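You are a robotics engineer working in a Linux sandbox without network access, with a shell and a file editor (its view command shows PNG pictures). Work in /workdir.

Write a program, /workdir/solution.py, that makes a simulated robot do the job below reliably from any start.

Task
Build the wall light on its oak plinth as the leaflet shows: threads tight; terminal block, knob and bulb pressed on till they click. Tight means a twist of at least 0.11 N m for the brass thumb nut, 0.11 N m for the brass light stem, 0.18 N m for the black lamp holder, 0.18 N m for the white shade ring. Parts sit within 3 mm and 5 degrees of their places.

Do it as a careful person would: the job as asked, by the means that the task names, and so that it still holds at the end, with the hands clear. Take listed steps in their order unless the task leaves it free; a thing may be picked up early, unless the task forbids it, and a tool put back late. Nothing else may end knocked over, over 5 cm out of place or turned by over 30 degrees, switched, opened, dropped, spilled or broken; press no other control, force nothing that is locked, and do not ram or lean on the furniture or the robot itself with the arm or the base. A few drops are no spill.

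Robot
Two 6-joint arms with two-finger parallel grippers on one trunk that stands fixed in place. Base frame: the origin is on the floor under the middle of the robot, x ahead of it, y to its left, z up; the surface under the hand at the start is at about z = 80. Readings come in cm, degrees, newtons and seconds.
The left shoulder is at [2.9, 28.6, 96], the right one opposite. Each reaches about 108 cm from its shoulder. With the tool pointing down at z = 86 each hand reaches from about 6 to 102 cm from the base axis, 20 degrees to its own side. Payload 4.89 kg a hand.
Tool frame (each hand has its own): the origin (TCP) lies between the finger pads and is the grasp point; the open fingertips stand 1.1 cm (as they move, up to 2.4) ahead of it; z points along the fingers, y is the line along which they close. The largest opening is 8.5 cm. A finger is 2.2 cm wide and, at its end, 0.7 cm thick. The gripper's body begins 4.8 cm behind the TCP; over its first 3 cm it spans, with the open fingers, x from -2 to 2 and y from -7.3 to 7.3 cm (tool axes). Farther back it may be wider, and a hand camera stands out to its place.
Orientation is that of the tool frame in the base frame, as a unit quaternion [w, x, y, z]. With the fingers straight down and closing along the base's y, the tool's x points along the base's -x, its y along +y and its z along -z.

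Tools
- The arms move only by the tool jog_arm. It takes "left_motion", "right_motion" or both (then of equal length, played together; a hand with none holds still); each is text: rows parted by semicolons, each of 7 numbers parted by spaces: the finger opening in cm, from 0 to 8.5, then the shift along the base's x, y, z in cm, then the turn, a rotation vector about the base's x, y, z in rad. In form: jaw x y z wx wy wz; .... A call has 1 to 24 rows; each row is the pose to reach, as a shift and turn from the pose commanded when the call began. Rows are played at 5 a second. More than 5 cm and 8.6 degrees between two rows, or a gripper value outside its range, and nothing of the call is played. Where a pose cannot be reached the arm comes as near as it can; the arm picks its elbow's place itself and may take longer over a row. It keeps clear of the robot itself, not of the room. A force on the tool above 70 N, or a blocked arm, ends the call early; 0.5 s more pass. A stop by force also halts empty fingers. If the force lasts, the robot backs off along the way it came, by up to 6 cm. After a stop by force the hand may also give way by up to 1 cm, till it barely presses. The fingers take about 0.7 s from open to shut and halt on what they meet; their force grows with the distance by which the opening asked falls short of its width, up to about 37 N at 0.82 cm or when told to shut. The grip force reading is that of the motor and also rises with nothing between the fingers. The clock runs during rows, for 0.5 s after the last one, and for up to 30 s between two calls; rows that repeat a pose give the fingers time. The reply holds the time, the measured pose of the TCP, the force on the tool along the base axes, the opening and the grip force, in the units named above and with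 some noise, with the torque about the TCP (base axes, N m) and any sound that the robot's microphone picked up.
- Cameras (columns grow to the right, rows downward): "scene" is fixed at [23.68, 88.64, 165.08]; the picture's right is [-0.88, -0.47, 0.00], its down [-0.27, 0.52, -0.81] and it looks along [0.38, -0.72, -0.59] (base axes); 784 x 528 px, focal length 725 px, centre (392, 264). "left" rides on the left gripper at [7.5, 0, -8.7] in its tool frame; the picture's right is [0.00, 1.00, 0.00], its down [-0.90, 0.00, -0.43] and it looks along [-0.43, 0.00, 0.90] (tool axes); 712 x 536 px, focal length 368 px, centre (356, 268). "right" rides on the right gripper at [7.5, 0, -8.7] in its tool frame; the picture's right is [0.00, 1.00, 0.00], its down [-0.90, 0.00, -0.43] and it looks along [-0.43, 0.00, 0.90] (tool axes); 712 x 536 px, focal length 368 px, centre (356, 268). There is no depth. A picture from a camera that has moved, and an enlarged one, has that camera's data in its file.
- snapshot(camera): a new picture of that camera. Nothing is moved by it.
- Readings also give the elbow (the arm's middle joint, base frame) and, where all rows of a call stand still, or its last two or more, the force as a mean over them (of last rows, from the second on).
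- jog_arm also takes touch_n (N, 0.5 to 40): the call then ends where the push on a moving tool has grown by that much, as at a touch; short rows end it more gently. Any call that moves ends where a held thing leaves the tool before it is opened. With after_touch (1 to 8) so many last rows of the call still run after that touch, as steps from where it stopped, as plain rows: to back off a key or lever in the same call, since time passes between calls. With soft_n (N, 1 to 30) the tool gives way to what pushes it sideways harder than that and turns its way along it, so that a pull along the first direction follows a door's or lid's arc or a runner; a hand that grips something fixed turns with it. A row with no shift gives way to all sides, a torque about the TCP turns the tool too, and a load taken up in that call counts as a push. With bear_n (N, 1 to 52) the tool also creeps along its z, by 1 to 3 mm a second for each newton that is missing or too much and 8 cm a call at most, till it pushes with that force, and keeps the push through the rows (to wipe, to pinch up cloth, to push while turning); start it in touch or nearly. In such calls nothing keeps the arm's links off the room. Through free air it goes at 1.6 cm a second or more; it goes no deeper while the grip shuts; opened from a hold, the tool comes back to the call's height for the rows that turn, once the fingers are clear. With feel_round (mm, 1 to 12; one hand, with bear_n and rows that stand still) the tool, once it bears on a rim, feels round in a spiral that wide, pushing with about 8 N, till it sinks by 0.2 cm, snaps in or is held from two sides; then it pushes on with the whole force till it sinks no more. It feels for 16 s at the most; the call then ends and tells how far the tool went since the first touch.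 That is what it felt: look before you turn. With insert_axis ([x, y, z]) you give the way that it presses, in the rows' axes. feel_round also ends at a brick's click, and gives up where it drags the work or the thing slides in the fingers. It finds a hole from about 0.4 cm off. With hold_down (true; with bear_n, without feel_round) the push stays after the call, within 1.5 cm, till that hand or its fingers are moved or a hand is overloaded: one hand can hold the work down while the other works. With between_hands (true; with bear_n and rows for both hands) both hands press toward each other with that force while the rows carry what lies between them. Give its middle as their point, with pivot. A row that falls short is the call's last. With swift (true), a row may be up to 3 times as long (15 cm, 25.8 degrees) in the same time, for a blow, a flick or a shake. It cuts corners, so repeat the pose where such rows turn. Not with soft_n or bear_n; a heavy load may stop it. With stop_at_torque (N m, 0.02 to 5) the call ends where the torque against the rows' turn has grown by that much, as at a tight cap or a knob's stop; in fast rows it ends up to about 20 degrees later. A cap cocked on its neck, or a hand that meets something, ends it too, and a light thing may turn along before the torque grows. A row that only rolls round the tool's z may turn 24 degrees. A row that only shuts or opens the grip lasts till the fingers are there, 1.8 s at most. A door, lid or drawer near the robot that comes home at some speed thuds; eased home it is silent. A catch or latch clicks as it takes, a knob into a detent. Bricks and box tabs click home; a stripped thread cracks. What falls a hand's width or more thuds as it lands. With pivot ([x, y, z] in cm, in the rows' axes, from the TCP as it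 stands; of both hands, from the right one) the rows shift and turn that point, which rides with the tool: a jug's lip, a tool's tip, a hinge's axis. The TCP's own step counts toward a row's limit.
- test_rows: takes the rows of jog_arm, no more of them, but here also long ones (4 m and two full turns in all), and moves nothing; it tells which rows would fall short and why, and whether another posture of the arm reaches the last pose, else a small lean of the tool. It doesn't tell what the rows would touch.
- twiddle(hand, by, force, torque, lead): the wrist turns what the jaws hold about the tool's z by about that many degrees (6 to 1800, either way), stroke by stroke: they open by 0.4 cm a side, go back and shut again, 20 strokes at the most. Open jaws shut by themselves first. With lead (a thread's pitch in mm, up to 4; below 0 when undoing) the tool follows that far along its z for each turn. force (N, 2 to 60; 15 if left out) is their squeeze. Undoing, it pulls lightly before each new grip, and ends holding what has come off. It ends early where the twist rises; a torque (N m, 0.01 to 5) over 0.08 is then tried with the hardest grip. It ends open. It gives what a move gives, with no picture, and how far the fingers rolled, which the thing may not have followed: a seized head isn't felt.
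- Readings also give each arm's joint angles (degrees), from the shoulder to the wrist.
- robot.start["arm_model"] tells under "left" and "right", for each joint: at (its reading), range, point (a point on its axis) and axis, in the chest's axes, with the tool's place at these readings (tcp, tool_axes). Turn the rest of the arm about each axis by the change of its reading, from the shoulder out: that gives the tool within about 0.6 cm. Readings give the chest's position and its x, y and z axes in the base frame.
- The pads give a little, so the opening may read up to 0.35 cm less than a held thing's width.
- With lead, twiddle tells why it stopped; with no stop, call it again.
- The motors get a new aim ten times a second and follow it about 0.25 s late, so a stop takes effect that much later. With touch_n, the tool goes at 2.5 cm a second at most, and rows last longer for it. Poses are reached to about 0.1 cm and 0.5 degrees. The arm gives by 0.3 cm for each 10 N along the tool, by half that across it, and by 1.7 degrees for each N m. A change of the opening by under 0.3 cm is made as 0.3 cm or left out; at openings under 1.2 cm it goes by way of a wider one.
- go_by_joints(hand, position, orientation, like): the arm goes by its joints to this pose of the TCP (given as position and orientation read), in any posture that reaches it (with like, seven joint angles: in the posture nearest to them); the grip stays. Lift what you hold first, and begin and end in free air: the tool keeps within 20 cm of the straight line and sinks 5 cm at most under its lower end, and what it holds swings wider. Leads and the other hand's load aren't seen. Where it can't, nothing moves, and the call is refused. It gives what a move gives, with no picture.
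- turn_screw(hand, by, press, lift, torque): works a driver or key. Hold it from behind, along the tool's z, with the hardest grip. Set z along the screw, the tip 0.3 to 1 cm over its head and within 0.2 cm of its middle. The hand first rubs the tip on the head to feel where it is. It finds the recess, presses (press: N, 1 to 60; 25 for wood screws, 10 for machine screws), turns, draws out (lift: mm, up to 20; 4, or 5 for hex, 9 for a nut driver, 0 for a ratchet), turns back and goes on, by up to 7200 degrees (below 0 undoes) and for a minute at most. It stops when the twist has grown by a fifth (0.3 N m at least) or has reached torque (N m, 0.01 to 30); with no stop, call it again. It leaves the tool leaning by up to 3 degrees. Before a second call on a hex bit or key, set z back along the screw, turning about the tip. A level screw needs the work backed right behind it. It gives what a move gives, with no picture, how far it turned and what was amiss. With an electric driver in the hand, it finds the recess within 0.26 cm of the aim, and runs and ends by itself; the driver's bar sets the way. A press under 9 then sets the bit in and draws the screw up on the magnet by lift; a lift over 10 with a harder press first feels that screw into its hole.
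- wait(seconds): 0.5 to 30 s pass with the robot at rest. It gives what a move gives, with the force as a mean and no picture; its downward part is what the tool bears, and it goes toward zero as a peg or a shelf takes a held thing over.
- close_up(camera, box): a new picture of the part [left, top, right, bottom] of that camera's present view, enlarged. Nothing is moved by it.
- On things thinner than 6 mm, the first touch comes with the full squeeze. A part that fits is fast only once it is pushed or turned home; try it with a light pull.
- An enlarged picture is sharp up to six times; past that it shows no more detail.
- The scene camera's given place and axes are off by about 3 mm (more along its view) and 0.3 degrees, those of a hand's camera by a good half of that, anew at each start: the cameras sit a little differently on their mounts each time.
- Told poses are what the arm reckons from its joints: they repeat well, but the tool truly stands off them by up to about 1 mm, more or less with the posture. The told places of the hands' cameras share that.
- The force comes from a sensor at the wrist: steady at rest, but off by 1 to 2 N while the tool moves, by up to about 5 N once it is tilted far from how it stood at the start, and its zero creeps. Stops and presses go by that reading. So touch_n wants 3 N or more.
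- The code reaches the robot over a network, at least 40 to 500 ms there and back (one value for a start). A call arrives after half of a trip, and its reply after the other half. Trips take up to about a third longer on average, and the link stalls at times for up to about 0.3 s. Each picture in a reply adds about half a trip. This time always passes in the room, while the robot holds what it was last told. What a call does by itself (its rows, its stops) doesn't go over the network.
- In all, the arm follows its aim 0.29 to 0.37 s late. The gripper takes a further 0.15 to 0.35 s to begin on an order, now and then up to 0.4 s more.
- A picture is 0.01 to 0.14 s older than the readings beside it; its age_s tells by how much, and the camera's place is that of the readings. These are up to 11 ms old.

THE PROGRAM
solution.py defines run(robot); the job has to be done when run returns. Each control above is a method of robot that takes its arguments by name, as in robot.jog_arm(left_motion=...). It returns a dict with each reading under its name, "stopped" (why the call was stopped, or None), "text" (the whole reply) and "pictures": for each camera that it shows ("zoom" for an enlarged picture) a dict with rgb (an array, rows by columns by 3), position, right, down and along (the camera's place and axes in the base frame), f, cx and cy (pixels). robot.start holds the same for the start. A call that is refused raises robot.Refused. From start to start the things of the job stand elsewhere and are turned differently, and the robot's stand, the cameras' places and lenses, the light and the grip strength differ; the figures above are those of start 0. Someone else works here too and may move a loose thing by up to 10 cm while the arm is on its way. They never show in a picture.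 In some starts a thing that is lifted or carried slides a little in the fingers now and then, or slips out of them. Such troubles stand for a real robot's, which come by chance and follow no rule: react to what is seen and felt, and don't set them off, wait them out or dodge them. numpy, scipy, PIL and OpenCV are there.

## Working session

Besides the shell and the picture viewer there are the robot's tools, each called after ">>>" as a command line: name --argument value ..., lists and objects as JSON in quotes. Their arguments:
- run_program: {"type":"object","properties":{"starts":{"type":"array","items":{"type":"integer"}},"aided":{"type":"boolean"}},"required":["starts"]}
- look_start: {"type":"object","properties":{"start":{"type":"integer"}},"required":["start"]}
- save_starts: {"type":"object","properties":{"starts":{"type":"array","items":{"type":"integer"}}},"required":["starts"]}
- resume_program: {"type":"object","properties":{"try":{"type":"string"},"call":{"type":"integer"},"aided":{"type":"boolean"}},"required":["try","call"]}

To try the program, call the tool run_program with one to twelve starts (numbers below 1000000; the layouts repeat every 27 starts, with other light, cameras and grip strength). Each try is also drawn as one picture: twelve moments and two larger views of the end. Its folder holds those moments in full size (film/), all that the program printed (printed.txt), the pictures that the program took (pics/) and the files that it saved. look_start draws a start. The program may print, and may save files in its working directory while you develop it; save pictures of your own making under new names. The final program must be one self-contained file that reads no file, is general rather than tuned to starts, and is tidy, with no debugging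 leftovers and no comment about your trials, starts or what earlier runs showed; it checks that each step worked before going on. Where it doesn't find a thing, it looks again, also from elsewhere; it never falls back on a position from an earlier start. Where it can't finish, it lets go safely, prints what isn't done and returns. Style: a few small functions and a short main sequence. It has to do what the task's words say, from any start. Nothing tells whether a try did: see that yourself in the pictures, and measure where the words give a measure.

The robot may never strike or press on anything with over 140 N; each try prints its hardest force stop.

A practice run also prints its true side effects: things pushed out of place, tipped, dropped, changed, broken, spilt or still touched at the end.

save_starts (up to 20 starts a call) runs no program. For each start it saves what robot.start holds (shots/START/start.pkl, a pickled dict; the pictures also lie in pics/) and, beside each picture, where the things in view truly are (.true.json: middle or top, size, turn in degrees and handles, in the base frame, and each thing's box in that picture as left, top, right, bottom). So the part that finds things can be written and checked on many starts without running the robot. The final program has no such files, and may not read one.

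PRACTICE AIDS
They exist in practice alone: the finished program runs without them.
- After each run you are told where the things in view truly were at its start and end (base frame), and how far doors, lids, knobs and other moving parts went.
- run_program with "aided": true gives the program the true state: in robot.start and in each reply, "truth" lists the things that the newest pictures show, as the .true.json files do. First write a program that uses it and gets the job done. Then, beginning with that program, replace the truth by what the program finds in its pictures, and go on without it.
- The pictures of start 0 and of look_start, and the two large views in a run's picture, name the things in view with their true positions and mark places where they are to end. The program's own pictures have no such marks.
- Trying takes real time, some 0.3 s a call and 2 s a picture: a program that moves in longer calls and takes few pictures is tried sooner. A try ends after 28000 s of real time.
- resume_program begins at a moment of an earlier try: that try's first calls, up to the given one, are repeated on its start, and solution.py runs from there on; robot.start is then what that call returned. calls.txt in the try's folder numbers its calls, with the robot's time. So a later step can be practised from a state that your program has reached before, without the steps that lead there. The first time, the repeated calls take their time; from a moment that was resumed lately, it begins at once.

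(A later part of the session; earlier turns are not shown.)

```bash
cd /workdir; ls dev; wc -l dev/p?_*.py; cat dev/p6_bench.py
```

```text
__pycache__
base.py
build.py
dbg.py
ed.py
ex.py
fix1.pkl
ld.py
lg.py
meas.py
mont.py
mount1.pkl
old
p1_geometry.py
p2_shapes.py
p3_vision.py
p4_hand.py
p5_find.py
p6_bench.py
p7_handle.py
p8_fit.py
plinths.json
rec.py
sv.py
t1.py
t_bias.py
t_bias2.py
t_bulb.py
t_cal.py
t_cand.py
t_cloud.py
t_clut.py
t_col.py
t_dist.py
t_drop0.py
t_drop1.py
t_drop2.py
t_drop3.py
t_drop4.py
t_drop5.py
t_ex.py
t_fing.py
t_fing2.py
t_fing3.py
t_fix.py
t_geo.py
t_geo2.py
t_geo3.py
t_geo4.py
t_id.py
t_id2.py
t_lamp.py
t_model.py
t_near.py
t_ortho.py
t_plan.py
t_plan2.py
t_rose.py
t_scene.py
t_scene2.py
t_settle.py
t_sight.py
tail.py
tune.py
tune2.py
tw.py
x_drop.py
x_drop2.py
x_fold.py
x_look.py
   71 dev/p1_geometry.py
  184 dev/p2_shapes.py
  186 dev/p3_vision.py
  192 dev/p4_hand.py
   80 dev/p5_find.py
  246 dev/p6_bench.py
  173 dev/p7_handle.py
  206 dev/p8_fit.py
 1338 total
from p5_find import *
# ---------------------------------------------------------------- the bench, and moving over it

HIT = 1000


class Bench:
    """What is known of the work: the lamp's frame, the parts built and loose, and points on everything else.

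    It also keeps the places where a part was sought in vain, the tool poses in which a grip was tried,
    and whether the lamp is lost, so that it has to be looked for.
    """

    def __init__(self, robot):
        self.hands = [Hand(robot, "left"), Hand(robot, "right")]
        self.lamp, self.built, self.loose, self.clutter = None, [], {}, np.zeros((0, 3))
        self.misses, self.grips, self.lost = [], [], True

    def set_lamp(self, frame):
        self.lamp = shifted(frame, (TABLE + PLINTH_TOP - frame[2, 3]) * Z)

    def place(self, label):
        return self.lamp @ pose(PLACES[label])

    def miss(self, label, why):
        """Notes that the part could not be had where it seemed to be."""
        self.misses.append((kind(label), carry(self.loose.get(label, pose()), SHAPES[kind(label)].middle)))
        return Mishap(why)

    def missed(self, label, place):
        """How often the part was sought in vain at a place."""
        return sum(name == kind(label) and np.linalg.norm((at - place)[:2]) < 2.5 for name, at in self.misses)

    def on_place(self, label, frame):
        """Whether a part at this pose has gone on its place, if not yet all the way."""
        part, (x, y, height) = PARTS[kind(label)], (inv(self.place(label)) @ frame)[:3, 3]
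        return np.hypot(x, y) < 0.8 and -1 < height < part.rest + 0.4 * (part.entry - part.rest)

    def caught(self, label, frame):
        """Whether a thread or a catch may hold a part at this pose, so that it must not be lifted."""
        return (PARTS[kind(label)].pitch or PARTS[kind(label)].clicks) and self.on_place(label, frame)

    def things(self, *but):
        fixed = [] if self.lamp is None else ["board", "stands", "plinth", "bracket", "shaft", *self.built]
        frames = {label: self.place(label) for label in fixed} | self.loose
        return [(SHAPES[kind(label)], frame) for label, frame in frames.items() if label not in but]

    def obstacles(self, *but):
        return cKDTree(np.vstack([self.clutter] + [carry(frame, shape.skin) for shape, frame in self.things(*but)]), balanced_tree=False)


def crowding(obstacles, hand, tool, gap, loaded=False, fingers=1.5):
    """How hemmed in the hand is at a pose: 0 in the open, over HIT where it would hit something."""
    middles, radii = hand.balls(tool, gap)
    if loaded:
        skin = SHAPES[kind(hand.held)].skin
        skin = carry(tool @ inv(hand.grasp.hold), skin[::len(skin) // 100])
        middles, radii = np.vstack([middles, skin]), np.r_[radii, np.full(len(skin), 0.2)]
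    clear = obstacles.query(middles, eps=0.03, distance_upper_bound=9)[0] - radii
    free, near_miss = np.minimum(clear, middles[:, 2] - radii - TABLE), clear[radii > 2.5].min() < 0.9
    tight = np.maximum(1 - free / np.where(radii < 1, fingers, 2.5), 0)
    return 3 * tight.max() ** 2 + (tight ** 2).sum() / 10 + 15 * near_miss + HIT * (free.min() < 0.02)


def travel(bench, hand, goal, jaw=None):
    """Takes the hand to the goal by a way that is clear, for the fingers as they are and as they will be, and not needlessly high."""
    obstacles, gaps = bench.obstacles(), {round(hand.gap, 1), round(jaw or hand.gap, 1)}

    def cost(*points):
        way = [tool for a, b in zip(points, points[1:]) for tool in hand.line(a, b, 2)]
        return sum(0.2 + max(crowding(obstacles, hand, tool, gap, hand.held) for gap in gaps) + max(0, TABLE + 9 - tool[2, 3]) / 20 for tool in way[:-1])

    def way_up(tool, height):
        starts = [tool], [tool, shifted(tool, -12 * X)], [tool, hand.leaned(tool @ pose(-12 * Z))]
        ways = [[*start, hand.leaned(shifted(start[-1], max(height - start[-1][2, 3], 0) * Z))] for start in starts]
        return ways[0] if cost(*ways[0]) < 20 else min(ways, key=lambda way: cost(*way))

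    ways = [[hand.aim, goal]]
    for rise in 0, 2, 5, 9, 14, 20, 28:
        height = max(hand.aim[2, 3], goal[2, 3]) + rise
        out, back = way_up(hand.aim, height), way_up(goal, height)[::-1]
        ways += [out + back] + [out + [pose((55, 20 * hand.sign, height)) @ DOWN] + back] * (rise in (9, 20))
    for best, way in sorted(((cost(*way), way) for way in ways), key=lambda option: option[0]):
        poses = [tool for a, b in zip(way, way[1:]) if not np.allclose(a, b) for tool in hand.line(a, b) + [b]] + [goal]
        if hand.can_play(poses, jaw or hand.jaw):
            if hand.play(poses, jaw, **(dict(touch_n=5) if best > HIT else {})):
                return
            raise Mishap("the arm was stopped on its way")
    raise Mishap("the arm has no way there")


def take_turn(bench, hand):
    """Sends the other hand to its rest."""
    for other in bench.hands:
        if other is not hand and apart(other.pose, other.rest)[0] > 3:
            travel(bench, other, other.rest, OPEN)


# ---------------------------------------------------------------- looking

STATIONS = (62, 34, 0, -28), (54, 22, 140, 25), (78, 12, 140, 25), (78, 42, 140, 25)  # the camera's x and y, the tool's yaw and tilt
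TILTS = dict(rose=[0, 15, 30], shade=[0, 15, 30], block=[0, 17, 34, 90, 180], bulb=[0, 55, 67, 80])


def note_part(bench, label, views, least):
    """Notes the likeliest place of a loose part in wide views; tells whether one was at least that likely."""
    name, best = kind(label), least
    others = [carry(frame, shape.skin)[:, :2] for shape, frame in bench.things(label, "board", "stands" * (name == "bulb"))]
    taken, found = cKDTree(np.vstack(others)), None
    for place, clarity in spots(views, name):
        clarity *= 0.4 ** bench.missed(label, place) / (1 + (np.linalg.norm(place - bench.lamp[:3, 3]) / 50) ** 8)
        if 0.6 * clarity > best and taken.query(place[:2])[0] > 0.4 and place[0] < bench.lamp[0, 3] + 15:
            match = rough_match(views, name, place)
            if clarity * match.score > best and carry(match.pose, SHAPES[name].skin)[:, 2].min() < TABLE + 2:
                best, found = clarity * match.score, match.pose
    if found is not None:
        bench.loose[label] = found
    return found is not None


def note_fallen(bench, label, views):
    """Notes a part that has dropped on the lamp and lies there; tells whether it is seen."""
    name, shape, skin, matches = kind(label), SHAPES[kind(label)], bench.obstacles(label).data, []
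    span = 1 + shape.size / 3
    for x, y in np.mgrid[-11.5:7.5:1.6 * span, -6.5:7.5:1.6 * span].reshape(2, -1).T:
        place = carry(bench.lamp, (x, y, 0))
        place[2] = skin[np.linalg.norm((skin - place)[:, :2], axis=1) < 0.6, 2].max() + shape.middle[2]
        match = identify(views, name, place, span, TILTS[name] if shape.size > 5 else [0], rivals=3, finest=span / 10, wobble=0.05, greed=1)
        matches.append(match._replace(score=match.score * 0.85 ** bench.missed(label, match.pose[:3, 3])))
    best = max(matches, key=lambda match: merit(match, 1))
    seen = merit(best, 1) > 0.15 * max(match.length for match in matches)
    if seen:
        bench.loose[label] = best.pose
    return seen


def note_lamp(bench, views):
    """Notes where the plinth stands; one that was seen before is still near there, with its dimmer on the same side."""
    places, middle = [place for place, _ in spots(views, "plinth")[:3]], SHAPES["plinth"].middle
    if bench.lamp is not None:
        places = [place for place in [*places, carry(bench.lamp, middle)] if np.linalg.norm(place - bench.lamp[:3, 3]) < 15]
    match = max((rough_match(views, "plinth", place) for place in places), key=merit, default=None)
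    if match is not None and match.score > 0.2:
        reverse = bench.lamp is not None and angle(match.pose[:3, 0], bench.lamp[:3, 0]) > 90
        bench.set_lamp(turned(match.pose, carry(match.pose, middle), Z, 180 * reverse))
    if bench.lamp is None:
        raise Mishap("the plinth is not in sight")
    bench.lost = False


def note_scene(bench, views):
    """Notes the lamp, the loose parts and the clutter from pairs of wide views."""
    if bench.lost:
        note_lamp(bench, views)
    bench.loose = {}
    for name, label in itertools.product(PATCHES, STEPS):
        if kind(label) == name and label not in bench.built:
            note_part(bench, label, views, 0.01 if label == STEPS[len(bench.built)] else 0.05)
    known = np.vstack([carry(frame, shape.skin) for shape, frame in bench.things("board")])
    points = np.vstack([raised_points(*pair, known) for pair in zip(views[::2], views[1::2])])
    off_board = (abs(carry(inv(bench.lamp), points) - SHAPES["board"].middle)[:, :2] > [32, 15]).any(1)
    unseen = np.mgrid[18:19, -70:70:2, -3:32:2].reshape(3, -1).T + bench.lamp[:3, 3]
    bench.clutter = np.vstack([solid_points(points[off_board]), unseen])


def survey(bench):
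    """Photographs the whole bench from above with both hands, from other places after a miss."""
    views, other = [], len(bench.misses) % 3
    for hand in bench.hands:
        take_turn(bench, hand)
        for (x, y, yaw, tilt), side in itertools.product(STATIONS, (-3, 3)):
            camera = pose((x - 2 * other, (y + 4 * other) * hand.sign, TABLE + 48)) @ turn(Z, yaw * hand.sign) @ turn(Y, tilt) @ DOWN
            travel(bench, hand, camera @ pose((-7.5, side, 8.7)), OPEN)
            views.append(hand.snapshot())
    note_scene(bench, views)


def nearest_hand(bench, point):
    return max(bench.hands, key=lambda hand: hand.slack(pose(point) @ DOWN))


def viewpoints(bench, hand, label, middle, radius):
    """Two tool poses, a sideways step apart, from which a ball of this radius is well seen."""
    obstacles, screens, options = bench.obstacles(label), bench.things(label, "board", "bracket", "shaft"), []
    marks = middle + 0.6 * radius * np.array([X, -X, Y, -Y, 0 * Z])
    turn_round = 130 * sum(missed == kind(label) for missed, _ in bench.misses)
    for yaw, tilt, extra in itertools.product(range(0, 360, 30), (0, 20, 45), (0, 5)):
        distance = radius + 3.5 + extra
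        tool = pose(middle) @ turn(Z, yaw) @ turn(Y, tilt) @ DOWN @ pose((0.4 * distance - 4, 0, -distance))
        pair = [hand.leaned(tool @ pose((0, side, 0))) for side in (-2.7, 2.7)]
        if hand.reaches(*pair):
            wish = 1 - np.cos(np.radians(yaw - turn_round))
            options.append((hand.effort(tool) / 2 + wish + tilt / 20 + extra / 4, pair))
    best, choice = 100, None
    for cost, pair in sorted(options, key=lambda option: option[0]):
        if cost < best:
            cost += sum(crowding(obstacles, hand, tool, OPEN) + 8 * (1 - hand.view(hand.whole, tool).behind(screens).shows(marks).mean()) for tool in pair)
            best, choice = min((best, choice), (cost, pair), key=lambda option: option[0])
    if choice is None:
        raise Mishap("there is no room to look at it")
    return choice


def examine(bench, hand, label, last=False):
    """Measures a loose part's pose from close by, and once more if it lay off the middle of the pictures."""
    name, shape = kind(label), SHAPES[kind(label)]
    middle, views = carry(bench.loose[label], shape.middle), []
    radius = np.linalg.norm(shape.skin - shape.middle, axis=1).max()
    take_turn(bench, hand)
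    for tool in viewpoints(bench, hand, label, middle, radius):
        travel(bench, hand, tool, OPEN)
        outline = middle + (radius + 1.3) * np.array([X, -X, Y, -Y]) @ (hand.pose @ hand.mount)[:3, :3].T
        views.append(hand.close_up(outline).behind(bench.things(label, "board")))
    match = identify(views, name, middle, 1.5 if name == "stem" else 1.1, TILTS.get(name, range(0, 181, 15)), greed=1 if name == "bulb" else 0.4)
    in_sight = max(view.shows(view.edges(shape, match.pose)[0]).mean() for view in views)
    if match.score < (0.5 if name == "nut" else 0.4) or in_sight < 0.5:
        raise bench.miss(label, "it is not where it was seen")
    bench.loose[label] = settle(views, name, match)
    if np.linalg.norm(carry(match.pose, shape.middle) - middle) > 1.5 and not last:
        examine(bench, hand, label, last=True)


def look_around(bench, label, point):
    """Two wide views of the bench round a point."""
    middle = np.r_[point[:2], TABLE + 2]
    hand, views = nearest_hand(bench, middle), []
    take_turn(bench, hand)
    for tool in viewpoints(bench, hand, label, middle, 20):
        travel(bench, hand, tool, OPEN)
        views.append(hand.snapshot().behind(bench.things(label, "board")))
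    return views


def find_again(bench, label):
    """Looks for a part at its place if it was left there, else around where it was last, then all over the bench and on the lamp."""
    if label in bench.loose and not bench.lost:
        last = bench.loose[label]
        if bench.on_place(label, last):
            with contextlib.suppress(Mishap):
                return examine(bench, nearest_hand(bench, last[:3, 3]), label)
        views, aloft = look_around(bench, label, last[:3, 3]), last[2, 3] > TABLE + 2.2
        if (aloft and note_fallen(bench, label, views)) or note_part(bench, label, views, 0.06):
            return
    survey(bench)
    if label not in bench.loose and not note_fallen(bench, label, look_around(bench, label, bench.lamp[:3, 3])):
        raise bench.miss(label, "it is not in sight")
```

```bash
cd /workdir; cat dev/p2_*.py; cat dev/p3_*.py
```

```text
from p1_geometry import *
# ---------------------------------------------------------------- shapes


def line_points(a, b):
    """Points along an edge, and the piece of it that each stands for."""
    count = int(np.clip(np.linalg.norm(b - a) / 0.12, 2, 30))
    return a + (np.arange(count)[:, None] + 0.5) / count * (b - a), np.tile((b - a) / count, (count, 1))


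def circle_points(centre, radius, normal=Z):
    count = int(np.clip(2 * np.pi * radius / 0.12, 16, 90))
    t = np.linspace(0, 2 * np.pi, count, endpoint=False)[:, None]
    u = unit(np.cross(normal, X if abs(normal[0]) < 0.9 else Y))
    v = np.cross(normal, u)
    return centre + radius * (np.cos(t) * u + np.sin(t) * v), (np.cos(t) * v - np.sin(t) * u) * 2 * np.pi * radius / count


class Turned:
    """A solid of revolution; its (radius, height) outline runs from the foot's middle to the top's."""

    def __init__(self, outline, at=(0, 0, 0)):
        self.outline, self.at = np.array(outline, float), np.array(at, float)
        radius, height = self.outline.max(0)
        self.low, self.high = self.at - [radius, radius, 0], self.at + [radius, radius, height]
        self.section = np.zeros((int(radius * 50) + 3, int(height * 50) + 3), np.uint8)
        cv2.fillPoly(self.section, [np.round(self.outline[:, ::-1] * 50 + [1, 0]).astype(np.int32)], 1)
        self.section = cv2.erode(self.section, np.ones((3, 3), np.uint8))
        self.rims = [circle_points(self.at + z * Z, r) for r, z in self.outline if r > 0]
        self.skin = np.vstack([circle_points(self.at + z * Z, r)[0][::2] for a, b in zip(self.outline, self.outline[1:])
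                               for r, z in np.linspace(a, b, 2 + int(np.linalg.norm(b - a) / 0.4))])

    def holds(self, points):
        p = points - self.at
        r = np.minimum(np.hypot(p[..., 0], p[..., 1]) * 50 + 0.5, self.section.shape[0] - 1)
        z = np.clip(p[..., 2] * 50 + 1.5, 0, self.section.shape[1] - 1)
        return self.section[r.astype(int), z.astype(int)] > 0

    def edges(self, eye):
        found, eye = list(self.rims), eye - self.at
        for (r0, z0), (r1, z1) in zip(self.outline, self.outline[1:]):
            if z1 - z0 > 0.15:
                cos = (r0 + (r1 - r0) / (z1 - z0) * (eye[2] - z0)) / max(np.hypot(*eye[:2]), 1e-6)
                for side in (-1, 1) if abs(cos) < 1 else ():
                    t = np.arctan2(eye[1], eye[0]) + side * np.arccos(cos)
                    out = np.array([np.cos(t), np.sin(t), 0])
                    found.append(line_points(self.at + r0 * out + z0 * Z, self.at + r1 * out + z1 * Z))
        return found


class Ball(Turned):
    def __init__(self, radius, centre):
        t = np.linspace(0, np.pi, 19)
        super().__init__(radius * np.column_stack([np.sin(t), 1 - np.cos(t)]), centre - radius * Z)
        self.radius, self.centre = radius, centre

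    def edges(self, eye):
        sine, normal = self.radius / np.linalg.norm(eye - self.centre), unit(eye - self.centre)
        return [circle_points(self.centre + self.radius * sine * normal, self.radius * np.sqrt(1 - sine ** 2), normal)]


class Box:
    def __init__(self, size, at):
        self.low, self.high = np.subtract(at, np.multiply(size, [0.5, 0.5, 0])), np.add(at, np.multiply(size, [0.5, 0.5, 1]))
        self.lines = [line_points(a, b) for a, b in itertools.combinations(corners(self), 2) if np.count_nonzero(a - b) == 1]

    @property
    def skin(self):
        grid = np.stack(np.meshgrid(*[np.linspace(a, b, 2 + int((b - a) / 0.4)) for a, b in zip(self.low, self.high)]), -1)
        return grid[~self.holds(grid)]

    def holds(self, points):
        return ((points > self.low + 0.02) & (points < self.high - 0.02)).all(-1)

    def edges(self, eye):
        return self.lines


class Marks:
    """Straight edges that hide nothing."""

    def __init__(self, ends):
        ends = np.array(ends, float)
        self.low, self.high, self.lines = ends.min((0, 1)), ends.max((0, 1)), [line_points(a, b) for a, b in ends]

    def holds(self, points):
        return np.zeros(points.shape[:-1], bool)

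    def edges(self, eye):
        return self.lines


class Shape:
    """A rigid group of solids; its middle is that of its ball if it has one."""

    def __init__(self, *solids):
        self.solids = solids
        self.low, self.high = np.min([s.low for s in solids], 0), np.max([s.high for s in solids], 0)
        self.middle = getattr(solids[-1], "centre", (self.low + self.high) / 2)
        self.size = np.linalg.norm(self.high - self.low) / 2

    def skin(self):
        return np.vstack([solid.skin for solid in self.solids])

    def hides(self, points, eye):
        """Which of the points this shape screens from the eye."""
        hidden, rays = np.zeros(len(points), bool), unit(eye - points) + 1e-9
        for solid in self.solids:
            a, b = (solid.low - points) / rays, (solid.high - points) / rays
            near, far = np.maximum(np.minimum(a, b).max(1), 0.03), np.maximum(a, b).min(1)
            test = np.flatnonzero((far > near) & ~hidden)
            steps = near[test, None] + (far - near)[test, None] * np.linspace(0.01, 0.99, 48)
            hidden[test] = solid.holds(points[test, None] + steps[..., None] * rays[test, None]).any(1)
        return hidden

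    def edges(self, eye):
        """Points on the edges and outlines that the eye sees, and the pieces that they stand for."""
        points, pieces = map(np.vstack, zip(*[e for solid in self.solids for e in solid.edges(eye)]))
        seen = ~self.hides(points, eye)
        return points[seen], pieces[seen]


def corners(shape, margin=0.0):
    return np.array(list(itertools.product(*zip(shape.low - margin, shape.high + margin))))


# ---------------------------------------------------------------- the kit

STUD, DIMMER, BOARD_TOP, PLINTH_TOP = 3.6, -8.73, 0.9, 3.1
SIGNS = list(itertools.product((-1, 1), repeat=2))
STUDS = [Turned([(0, 0), (0.25, 0), (0.25, 3.68), (0.15, 3.78), (0, 3.78)], (x, 0, 0)) for x in (-STUD, STUD)]
SHAPES = dict(
    block=Shape(Box((2.94, 1.8, 1.22), (0, 0, 0)), *[Box((0.66, 1.4, 0.18), (x, 0, 1.3)) for x in (-0.9, 0, 0.9)]),
    rose=Shape(Turned([(0, 0), (5.5, 0), (5.5, 2.28), (5.2, 2.6), (1.2, 2.6), (1.2, 3.97), (0.48, 3.97), (0.48, 4.75), (0.4, 5), (0, 5)]),
               *[Turned([(0, 0), (0.32, 0), (0, 0.01)], (x, 0, 2.6)) for x in (-STUD, STUD)]),
    nut=Shape(Turned([(0, 1.2), (0.27, 1.2), (0.27, 0), (0.8, 0), (0.8, 1.4), (0.5, 1.7), (0, 1.7)])),
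    knob=Shape(Turned([(0, 1.2), (0.32, 1.2), (0.32, 0), (1.4, 0), (1.4, 1.5), (1.2, 1.7), (0, 1.7)])),
    stem=Shape(Turned([(0, 1.1), (0.53, 1.1), (0.53, 0.1), (0.63, 0), (0.89, 0), (0.89, 5.43), (0.8, 5.51), (0.43, 5.51),
                       (0.43, 6.67), (0, 6.67)])),
    cup=Shape(Turned([(0.55, 0), (2.2, 0.2), (2.2, 1.3), (2.09, 1.3), (2.09, 0.3), (0.55, 0.18)])),
    holder=Shape(Turned([(0, 1.1), (0.53, 1.1), (0.53, 0), (1.4, 0), (1.4, 2.2), (2, 2.2), (2, 2.5), (1.4, 2.5), (1.4, 4.2),
                         (1.25, 4.5), (0.91, 4.5), (0.8, 4.37), (0.8, 3.3), (0, 3.3)])),
    shade=Shape(Turned([(1.47, 0), (7.02, 1.38), (7.2, 3), (7.06, 3), (6.9, 1.47), (1.47, 0.08)])),
    ring=Shape(Turned([(1.45, 0), (2.1, 0), (2.1, 1.1), (2, 1.2), (1.45, 1.2)])),
    bulb=Shape(Turned([(0, 0), (0.64, 0), (0.76, 0.12), (0.76, 1.4), (1.1, 1.4), (1.1, 2.2), (0, 2.2)]), Ball(2.25, 4.15 * Z)),
    bracket=Shape(Box((8.8, 2.6, 0.15), (0, 0, 0)), *STUDS, *[Box((0.16, 1.8, 0.6), (x, 0, 0.15)) for x in (-1.66, 1.66)],
                  *[Box((1.0, 0.16, 0.45), (0, y, 0.15)) for y in (-1.06, 1.06)]),
    shaft=Shape(Turned([(0, 0), (0.88, 0), (0.88, 0.3), (0.3, 0.3), (0.3, 1.4), (0.2, 1.5), (0, 1.5)])),
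    plinth=Shape(Box((18, 13, 2.2), (-2.5, 0, -2.2)), Box((8.8, 2.6, 0.15), (0, 0, 0)),
                 *[Box((1, 4, 0.9), (9.6 * a - 2.5, 5.6 * b, -2.2)) for a, b in SIGNS],
                 *[Box((3, 1, 0.9), (7.6 * a - 2.5, 7.1 * b, -2.2)) for a, b in SIGNS]),
    board=Shape(Box((62, 28, 0.9), (-2.5, 0, -3.1))),
    stands=Shape(Box((3, 3, 1.1), (-22.7, 9.45, -2.2)), Box((1, 1, 1.1), (24.55, 3.5, -2.2))),
)

# The lamp's frame lies on the plinth's top under the stem, with x pointing away from the dimmer.
PLACES = dict(board=(0, 0, 0), stands=(0, 0, 0), plinth=(0, 0, 0), bracket=(0, 0, 0), shaft=(DIMMER, 0, 0), block=(0, 0, 0.15),
              rose=(0, 0, 0), nut1=(STUD, 0, 2.6), nut2=(-STUD, 0, 2.6), knob=(DIMMER, 0, 0.35), stem=(0, 0, 4.0), cup=(0, 0, 9.5),
              holder=(0, 0, 9.7), shade=(0, 0, 12.2), ring=(0, 0, 12.35), bulb=(0, 0, 12.95))
STEPS = "block", "rose", "nut1", "nut2", "knob", "stem", "cup", "holder", "shade", "ring", "bulb"

# width: between the fingers; tips: the fingertips' height over the foot in a grip from above;
# sides: their possible heights in a grip from the side, and depth: how far they then reach past the axis;
# base: what the part goes on; entry, rest: the foot's height over its place where it meets the base, and where it stops unforced.
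Part = namedtuple("Part", "width tips sides depth base entry rest clicks pitch torque", defaults=(False, 0, 0))
PARTS = dict(
    block=Part(1.8, 0.6, (1.15, 0.3), 0.4, "bracket", 0.6, 0.15, clicks=True),
    rose=Part(2.4, 2.8, (), 0, "bracket", 1.5, 0),
    nut=Part(1.6, 0.6, (1.25, 0.4), 0.2, "rose", 1.2, 0.45, pitch=0.08, torque=0.11),
    knob=Part(2.8, 0.5, (1.25, 0.4), 0.5, "shaft", 1.15, 0.15, clicks=True),
    stem=Part(1.8, 2.8, (4.3, 3.1, 1.8), 0.3, "rose", 1.0, 0.35, pitch=0.1, torque=0.11),
    cup=Part(4.4, 0.35, (1.1, 0.3), 0.5, "stem", 1.2, 0),
    holder=Part(2.8, 2.8, (3.8, 0.9), 0.4, "stem", 1.0, 0.4, pitch=0.1, torque=0.18),
    shade=Part(0.45, 1.7, (), 0, "holder", 2.0, 0),
    ring=Part(4.2, 0.35, (1.1, 0.1), 0.5, "holder", 1.85, 0.6, pitch=0.2, torque=0.18),
    bulb=Part(4.5, 3.0, (4.15,), 1.1, "holder", 1.25, 0.15, clicks=True),
)
KEYED = "block", "rose", "bracket", "plinth"
RIM_FLARE = 6.5


def kind(label):
    return label.rstrip("12")
from p2_shapes import *
# ---------------------------------------------------------------- fitting shapes to pictures

Match = namedtuple("Match", "pose score length")


class View:
    """A picture, its camera's pose, and the shapes (with their poses) that may stand in the way."""

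    def __init__(self, rgb, camera, f, centre, screens=()):
        self.rgb, self.camera, self.f, self.centre, self.screens = rgb, camera, f, np.asarray(centre), list(screens)
        self.eye, self.blurred = camera[:3, 3], {}

    def behind(self, screens):
        """The same view with more things in the way."""
        view = View(self.rgb, self.camera, self.f, self.centre, self.screens + screens)
        view.blurred = self.blurred
        return view

    def project(self, points):
        local = (points - self.eye) @ self.camera[:3, :3]
        depth = np.maximum(local[..., 2], 1e-3)
        return self.centre + self.f * local[..., :2] / depth[..., None], depth

    def shows(self, points):
        pixels, depth = self.project(points)
        seen = (depth > 1) & (pixels > 2).all(-1) & (pixels < np.subtract(self.rgb.shape[1::-1], 3)).all(-1)
        for shape, frame in self.screens:
            seen[seen] = ~shape.hides(carry(inv(frame), points[seen]), carry(inv(frame), self.eye))
        return seen

    def edges(self, shape, frame):
        points, pieces = shape.edges(carry(inv(frame), self.eye))
        return carry(frame, points), pieces @ frame[:3, :3].T

    def sample(self, pixels, blur):
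        """Brightness, redness and yellowness, on a log scale, at the pixels."""
        level = max(0, int(round(2 * np.log2(max(blur, 0.1) / 0.8))))
        if level not in self.blurred:
            r, g, b = np.log(cv2.GaussianBlur(self.rgb.astype(np.float32), (0, 0), 0.8 * 2 ** (level / 2)) + 20).transpose(2, 0, 1)
            self.blurred[level] = np.dstack([(r + g + b) / 3, r - g, (r + g) / 2 - b])
        return cv2.remap(self.blurred[level], pixels.astype(np.float32), None, cv2.INTER_LINEAR, borderMode=cv2.BORDER_REPLICATE)


def edge_offsets(view, shape, frame, reach):
    """For each seen edge point: how it moves with the pose, the picture's edges nearby, their strengths, and its length."""
    points, pieces = view.edges(shape, frame)
    seen = view.shows(points)
    if seen.sum() < 8:
        return np.zeros((0, 6)), np.zeros((0, 4)), np.zeros((0, 4)), np.zeros((0, 1))
    points, pieces = points[seen], pieces[seen]
    pixels, depth = view.project(points)
    across = np.cross(pieces, unit(points - view.eye))
    length, across = np.linalg.norm(across, axis=1, keepdims=True), unit(across)
    way = unit((view.project(points + 0.1 * pieces)[0] - pixels)[:, ::-1] * [1, -1])
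    scale = ((view.project(points + 0.01 * across)[0] - pixels) * way).sum(1) / 0.01
    step = max(reach / 12, 0.7 * np.median(depth) / view.f)
    offsets = np.arange(-14, 15) * step
    strip = view.sample(pixels[:, None] + (way * scale[:, None])[:, None] * offsets[:, None], 0.7 * step * np.median(abs(scale)))
    slope = np.linalg.norm(strip[:, 2:] - strip[:, :-2], axis=2)
    left, mid, right = slope[:, :-2], slope[:, 1:-1], slope[:, 2:]
    peaks = np.where((mid >= left) & (mid > right), mid, 0)
    places = offsets[2:-2] + step * np.clip(0.5 * (left - right) / np.minimum(left - 2 * mid + right, -1e-6), -0.5, 0.5)
    best = np.argsort(-peaks, axis=1)[:, :4]
    peaks, places = np.take_along_axis(peaks, best, 1), np.take_along_axis(places, best, 1)
    growth = np.hstack([across, np.cross(points - carry(frame, shape.middle), across)])
    return growth, places, peaks ** 2 / (peaks ** 2 + 0.06 ** 2) * (0.6 + 0.4 * peaks / (peaks[:, :1] + 1e-6)), length


def fit(views, shape, guess, play, reach=0.5, finest=0.1, wobble=0.02):
    """The shape's pose near the guess, the share of its edges that the views confirm, and the length of those edges.

    The rows of play are the independent ways (shift in cm, turn in rad) by which the guess may be off;
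    wobble is how far each camera may stand from its told place.
    """
    count, rng = len(play), np.random.default_rng(0)
    frame, drift = guess, np.zeros(count + 3 * len(views))
    for stage, reach in enumerate(np.geomspace(reach, finest, 1 + int(np.ceil(np.log(reach / finest) / np.log(2.2))))):
        found = [edge_offsets(v, shape, shifted(frame, wobble * d), reach) for v, d in zip(views, drift[count:].reshape(-1, 3))]
        growth, places, strength, length = map(np.vstack, zip(*found))
        if len(growth) < 20:
            return Match(guess, 0.0, 0.0)
        growth = np.hstack([growth @ play.T, wobble * block_diag(*[f[0][:, :3] for f in found])])
        steps = rng.normal(size=(24 if stage == 0 else 8, len(drift))) * np.minimum(1, 0.4 * reach / (abs(growth).max(0) + 1e-9))
        steps[0], steps[:, count:] = 0, 0
        for width in np.geomspace(reach / 3.5, reach / 6, 6):
            miss = places - (steps @ growth.T)[..., None]
            match = strength * length / length.sum() * np.exp(-0.5 * (miss / width) ** 2)
            weight, pull = match.max(2), (match * miss).sum(2) / (match.sum(2) + 1e-12)
            stiffness = width ** 2 / 60
            normal = (growth.T * weight[:, None]) @ growth + stiffness * np.eye(len(drift))
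            steps += np.linalg.solve(normal, ((weight * pull) @ growth - stiffness * (drift + steps))[..., None])[..., 0]
        best = np.argmax(weight.sum(1) - ((drift + steps) ** 2).sum(1) / 120)
        drift += steps[best]
        move, middle = steps[best, :count] @ play, carry(frame, shape.middle)
        frame = shifted(turned(frame, middle, move[3:], np.degrees(1)), move[:3])
    return Match(frame, weight[best].sum(), length.sum())


def freedom(shift, degrees, axes=np.eye(3), lever=np.zeros(3)):
    """The play for fit: shifts along, and turns about, the three axes; the lever leads from the pivot to the shape's middle."""
    shifts, turns = axes.T * np.reshape(shift, (-1, 1)), axes.T * np.radians(np.reshape(degrees, (-1, 1)))
    rows = np.block([[shifts, np.zeros((3, 3))], [np.cross(turns, lever), turns]])
    return rows[rows.any(1)]


def edge_field(view, middle, step, half):
    """Edge strength in eight directions on a square of cells, step cm wide, and a function that tells a point's cell."""
    centre, depth = view.project(middle)
    cell = step * view.f / depth
    down, right = np.gradient(view.sample(centre + cell * np.mgrid[-half:half + 1, -half:half + 1].T, 0.6 * cell), axis=(0, 1))
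    slopes = np.array([np.linalg.norm(np.cos(t) * down - np.sin(t) * right, axis=2) for t in np.arange(8) * np.pi / 8], np.float32)
    crisp = np.maximum(slopes - np.roll(slopes, 4, 0), 0) ** 2
    return crisp / (crisp + 0.035 ** 2), lambda points: (view.project(points)[0] - centre) / cell


def search(views, shape, attitudes, middle, span):
    """The shape in each attitude at its best place around the middle."""
    step = max(shape.size / 22, 0.07)
    shifts = np.mgrid[-span:span:step, -span:span:step, -span:span:2 * step].reshape(3, -1).T
    roam, rim, fields, found = int(2 * span / step), int(1.7 * shape.size / step), [], []
    for view in views:
        field, cells = edge_field(view, middle, step, roam + rim)
        windows = np.lib.stride_tricks.sliding_window_view(field, (2 * roam + 1,) * 2, (1, 2))
        fields.append((view, windows, cells, np.clip(cells(middle + shifts) + roam, 0, 2 * roam).round().astype(int).T))
    for attitude in attitudes:
        frame, total, length = pose(middle) @ attitude @ pose(-shape.middle), 0, 1
        for view, windows, cells, (column, row) in fields:
            points, pieces = (a[::2] for a in view.edges(shape, frame))
            way = cells(points + pieces) - cells(points)
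            x, y = np.clip(cells(points) + rim, 0, 2 * rim).round().astype(int).T
            lengths, directions = np.linalg.norm(way, axis=1), np.round(np.arctan2(way[:, 1], way[:, 0]) * 8 / np.pi).astype(int) % 8
            total = total + np.tensordot(lengths.astype(np.float32), windows[directions, y, x], 1)[row, column]
            length += lengths.sum()
        total = total * (carry(frame, shape.skin)[:, 2].min() + shifts[:, 2] > TABLE - 0.5)
        found.append(Match(shifted(frame, shifts[total.argmax()]), total.max() / length, length))
    return found


def merit(match, greed=0.4):
    """Ranks rival poses: well confirmed edges count, and by greed so does explaining more of them."""
    return (match.score - 0.15) * match.length ** greed


def attitudes(name, tilts):
    """Ways in which a thing may be turned as it rests."""
    spins = dict(plinth=range(0, 360, 8), block=range(0, 180, 15)).get(name, [0])
    return [turn(Z, way) @ turn(Y, tilt) @ turn(Z, spin) for tilt in tilts for spin in (spins if tilt != 90 else {0, 90} & {*spins})
            for way in np.linspace(0, 360, max(1, round(24 * np.sin(np.radians(tilt)))), endpoint=False)]


def identify(views, name, middle, span, tilts, rivals=5, finest=0.1, wobble=0.02, greed=0.4):
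    """The best pose of a thing that lies within span of the middle, tilted about as much as one of the tilts."""
    shape, tried, rank = SHAPES[name], [], functools.partial(merit, greed=greed)
    axes = [0, 2] if name in KEYED else [2]
    for frame, _, _ in sorted(search(views, shape, attitudes(name, tilts), middle, span), key=rank, reverse=True):
        if len(tried) < rivals and all(max(angle(frame[:3, k], other[:3, k]) for k in axes) > 22 for other in tried):
            tried.append(frame)
    swing = 8 * (len(tilts) > 1)
    return max((fit(views, shape, frame, freedom(0.4, (swing, swing, 8 * (name in KEYED)), frame[:3, :3]),
                    max(shape.size / 7, 2.5 * finest), finest, wobble) for frame in tried), key=rank)


def line_up_holes(views, frame):
    """The rose's pose, turned so that its two holes lie on small dark spots."""
    frames = [frame @ turn(Z, spin) for spin in range(180)]
    holes, darkness = np.array([carry(option, [PLACES["nut1"], PLACES["nut2"]]) for option in frames]), 0
    for view in views:
        pixels, depth = view.project(holes)
        size = 0.32 * view.f / depth.mean()
        darkness += (view.sample(pixels, 1.5 * size) - view.sample(pixels, 0.4 * size))[..., 0] * view.shows(holes)
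    return frames[np.tanh(darkness).sum(1).argmax()]


def settle(views, name, match):
    """Refines the pose of a part that stands upright on the table or the board; others just get their spin tidied."""
    shape, frame = SHAPES[name], line_up_holes(views, match.pose) if name == "rose" else match.pose
    level = pose(carry(frame, shape.middle)) @ turn(Z, heading(frame[:3, 0])) @ pose(-shape.middle)
    cap_hidden = name == "bulb" and level[2, 3] > TABLE - 0.4
    if angle(frame[:3, 2], Z) < 5 or cap_hidden:
        drop = min((floor - level[2, 3] for floor in (TABLE, TABLE + BOARD_TOP)), key=abs)
        rests = abs(drop) < 0.3
        upright = fit(views, shape, shifted(level, rests * drop * Z), freedom((0.2, 0.2, 0.02 if rests else 0.2), (0, 0, 3 * (name in KEYED))), 0.25)
        if upright.score > 0.8 * match.score or cap_hidden:
            return upright.pose
    return frame if name in KEYED else frame @ turn(Z, heading(frame[2]))
```

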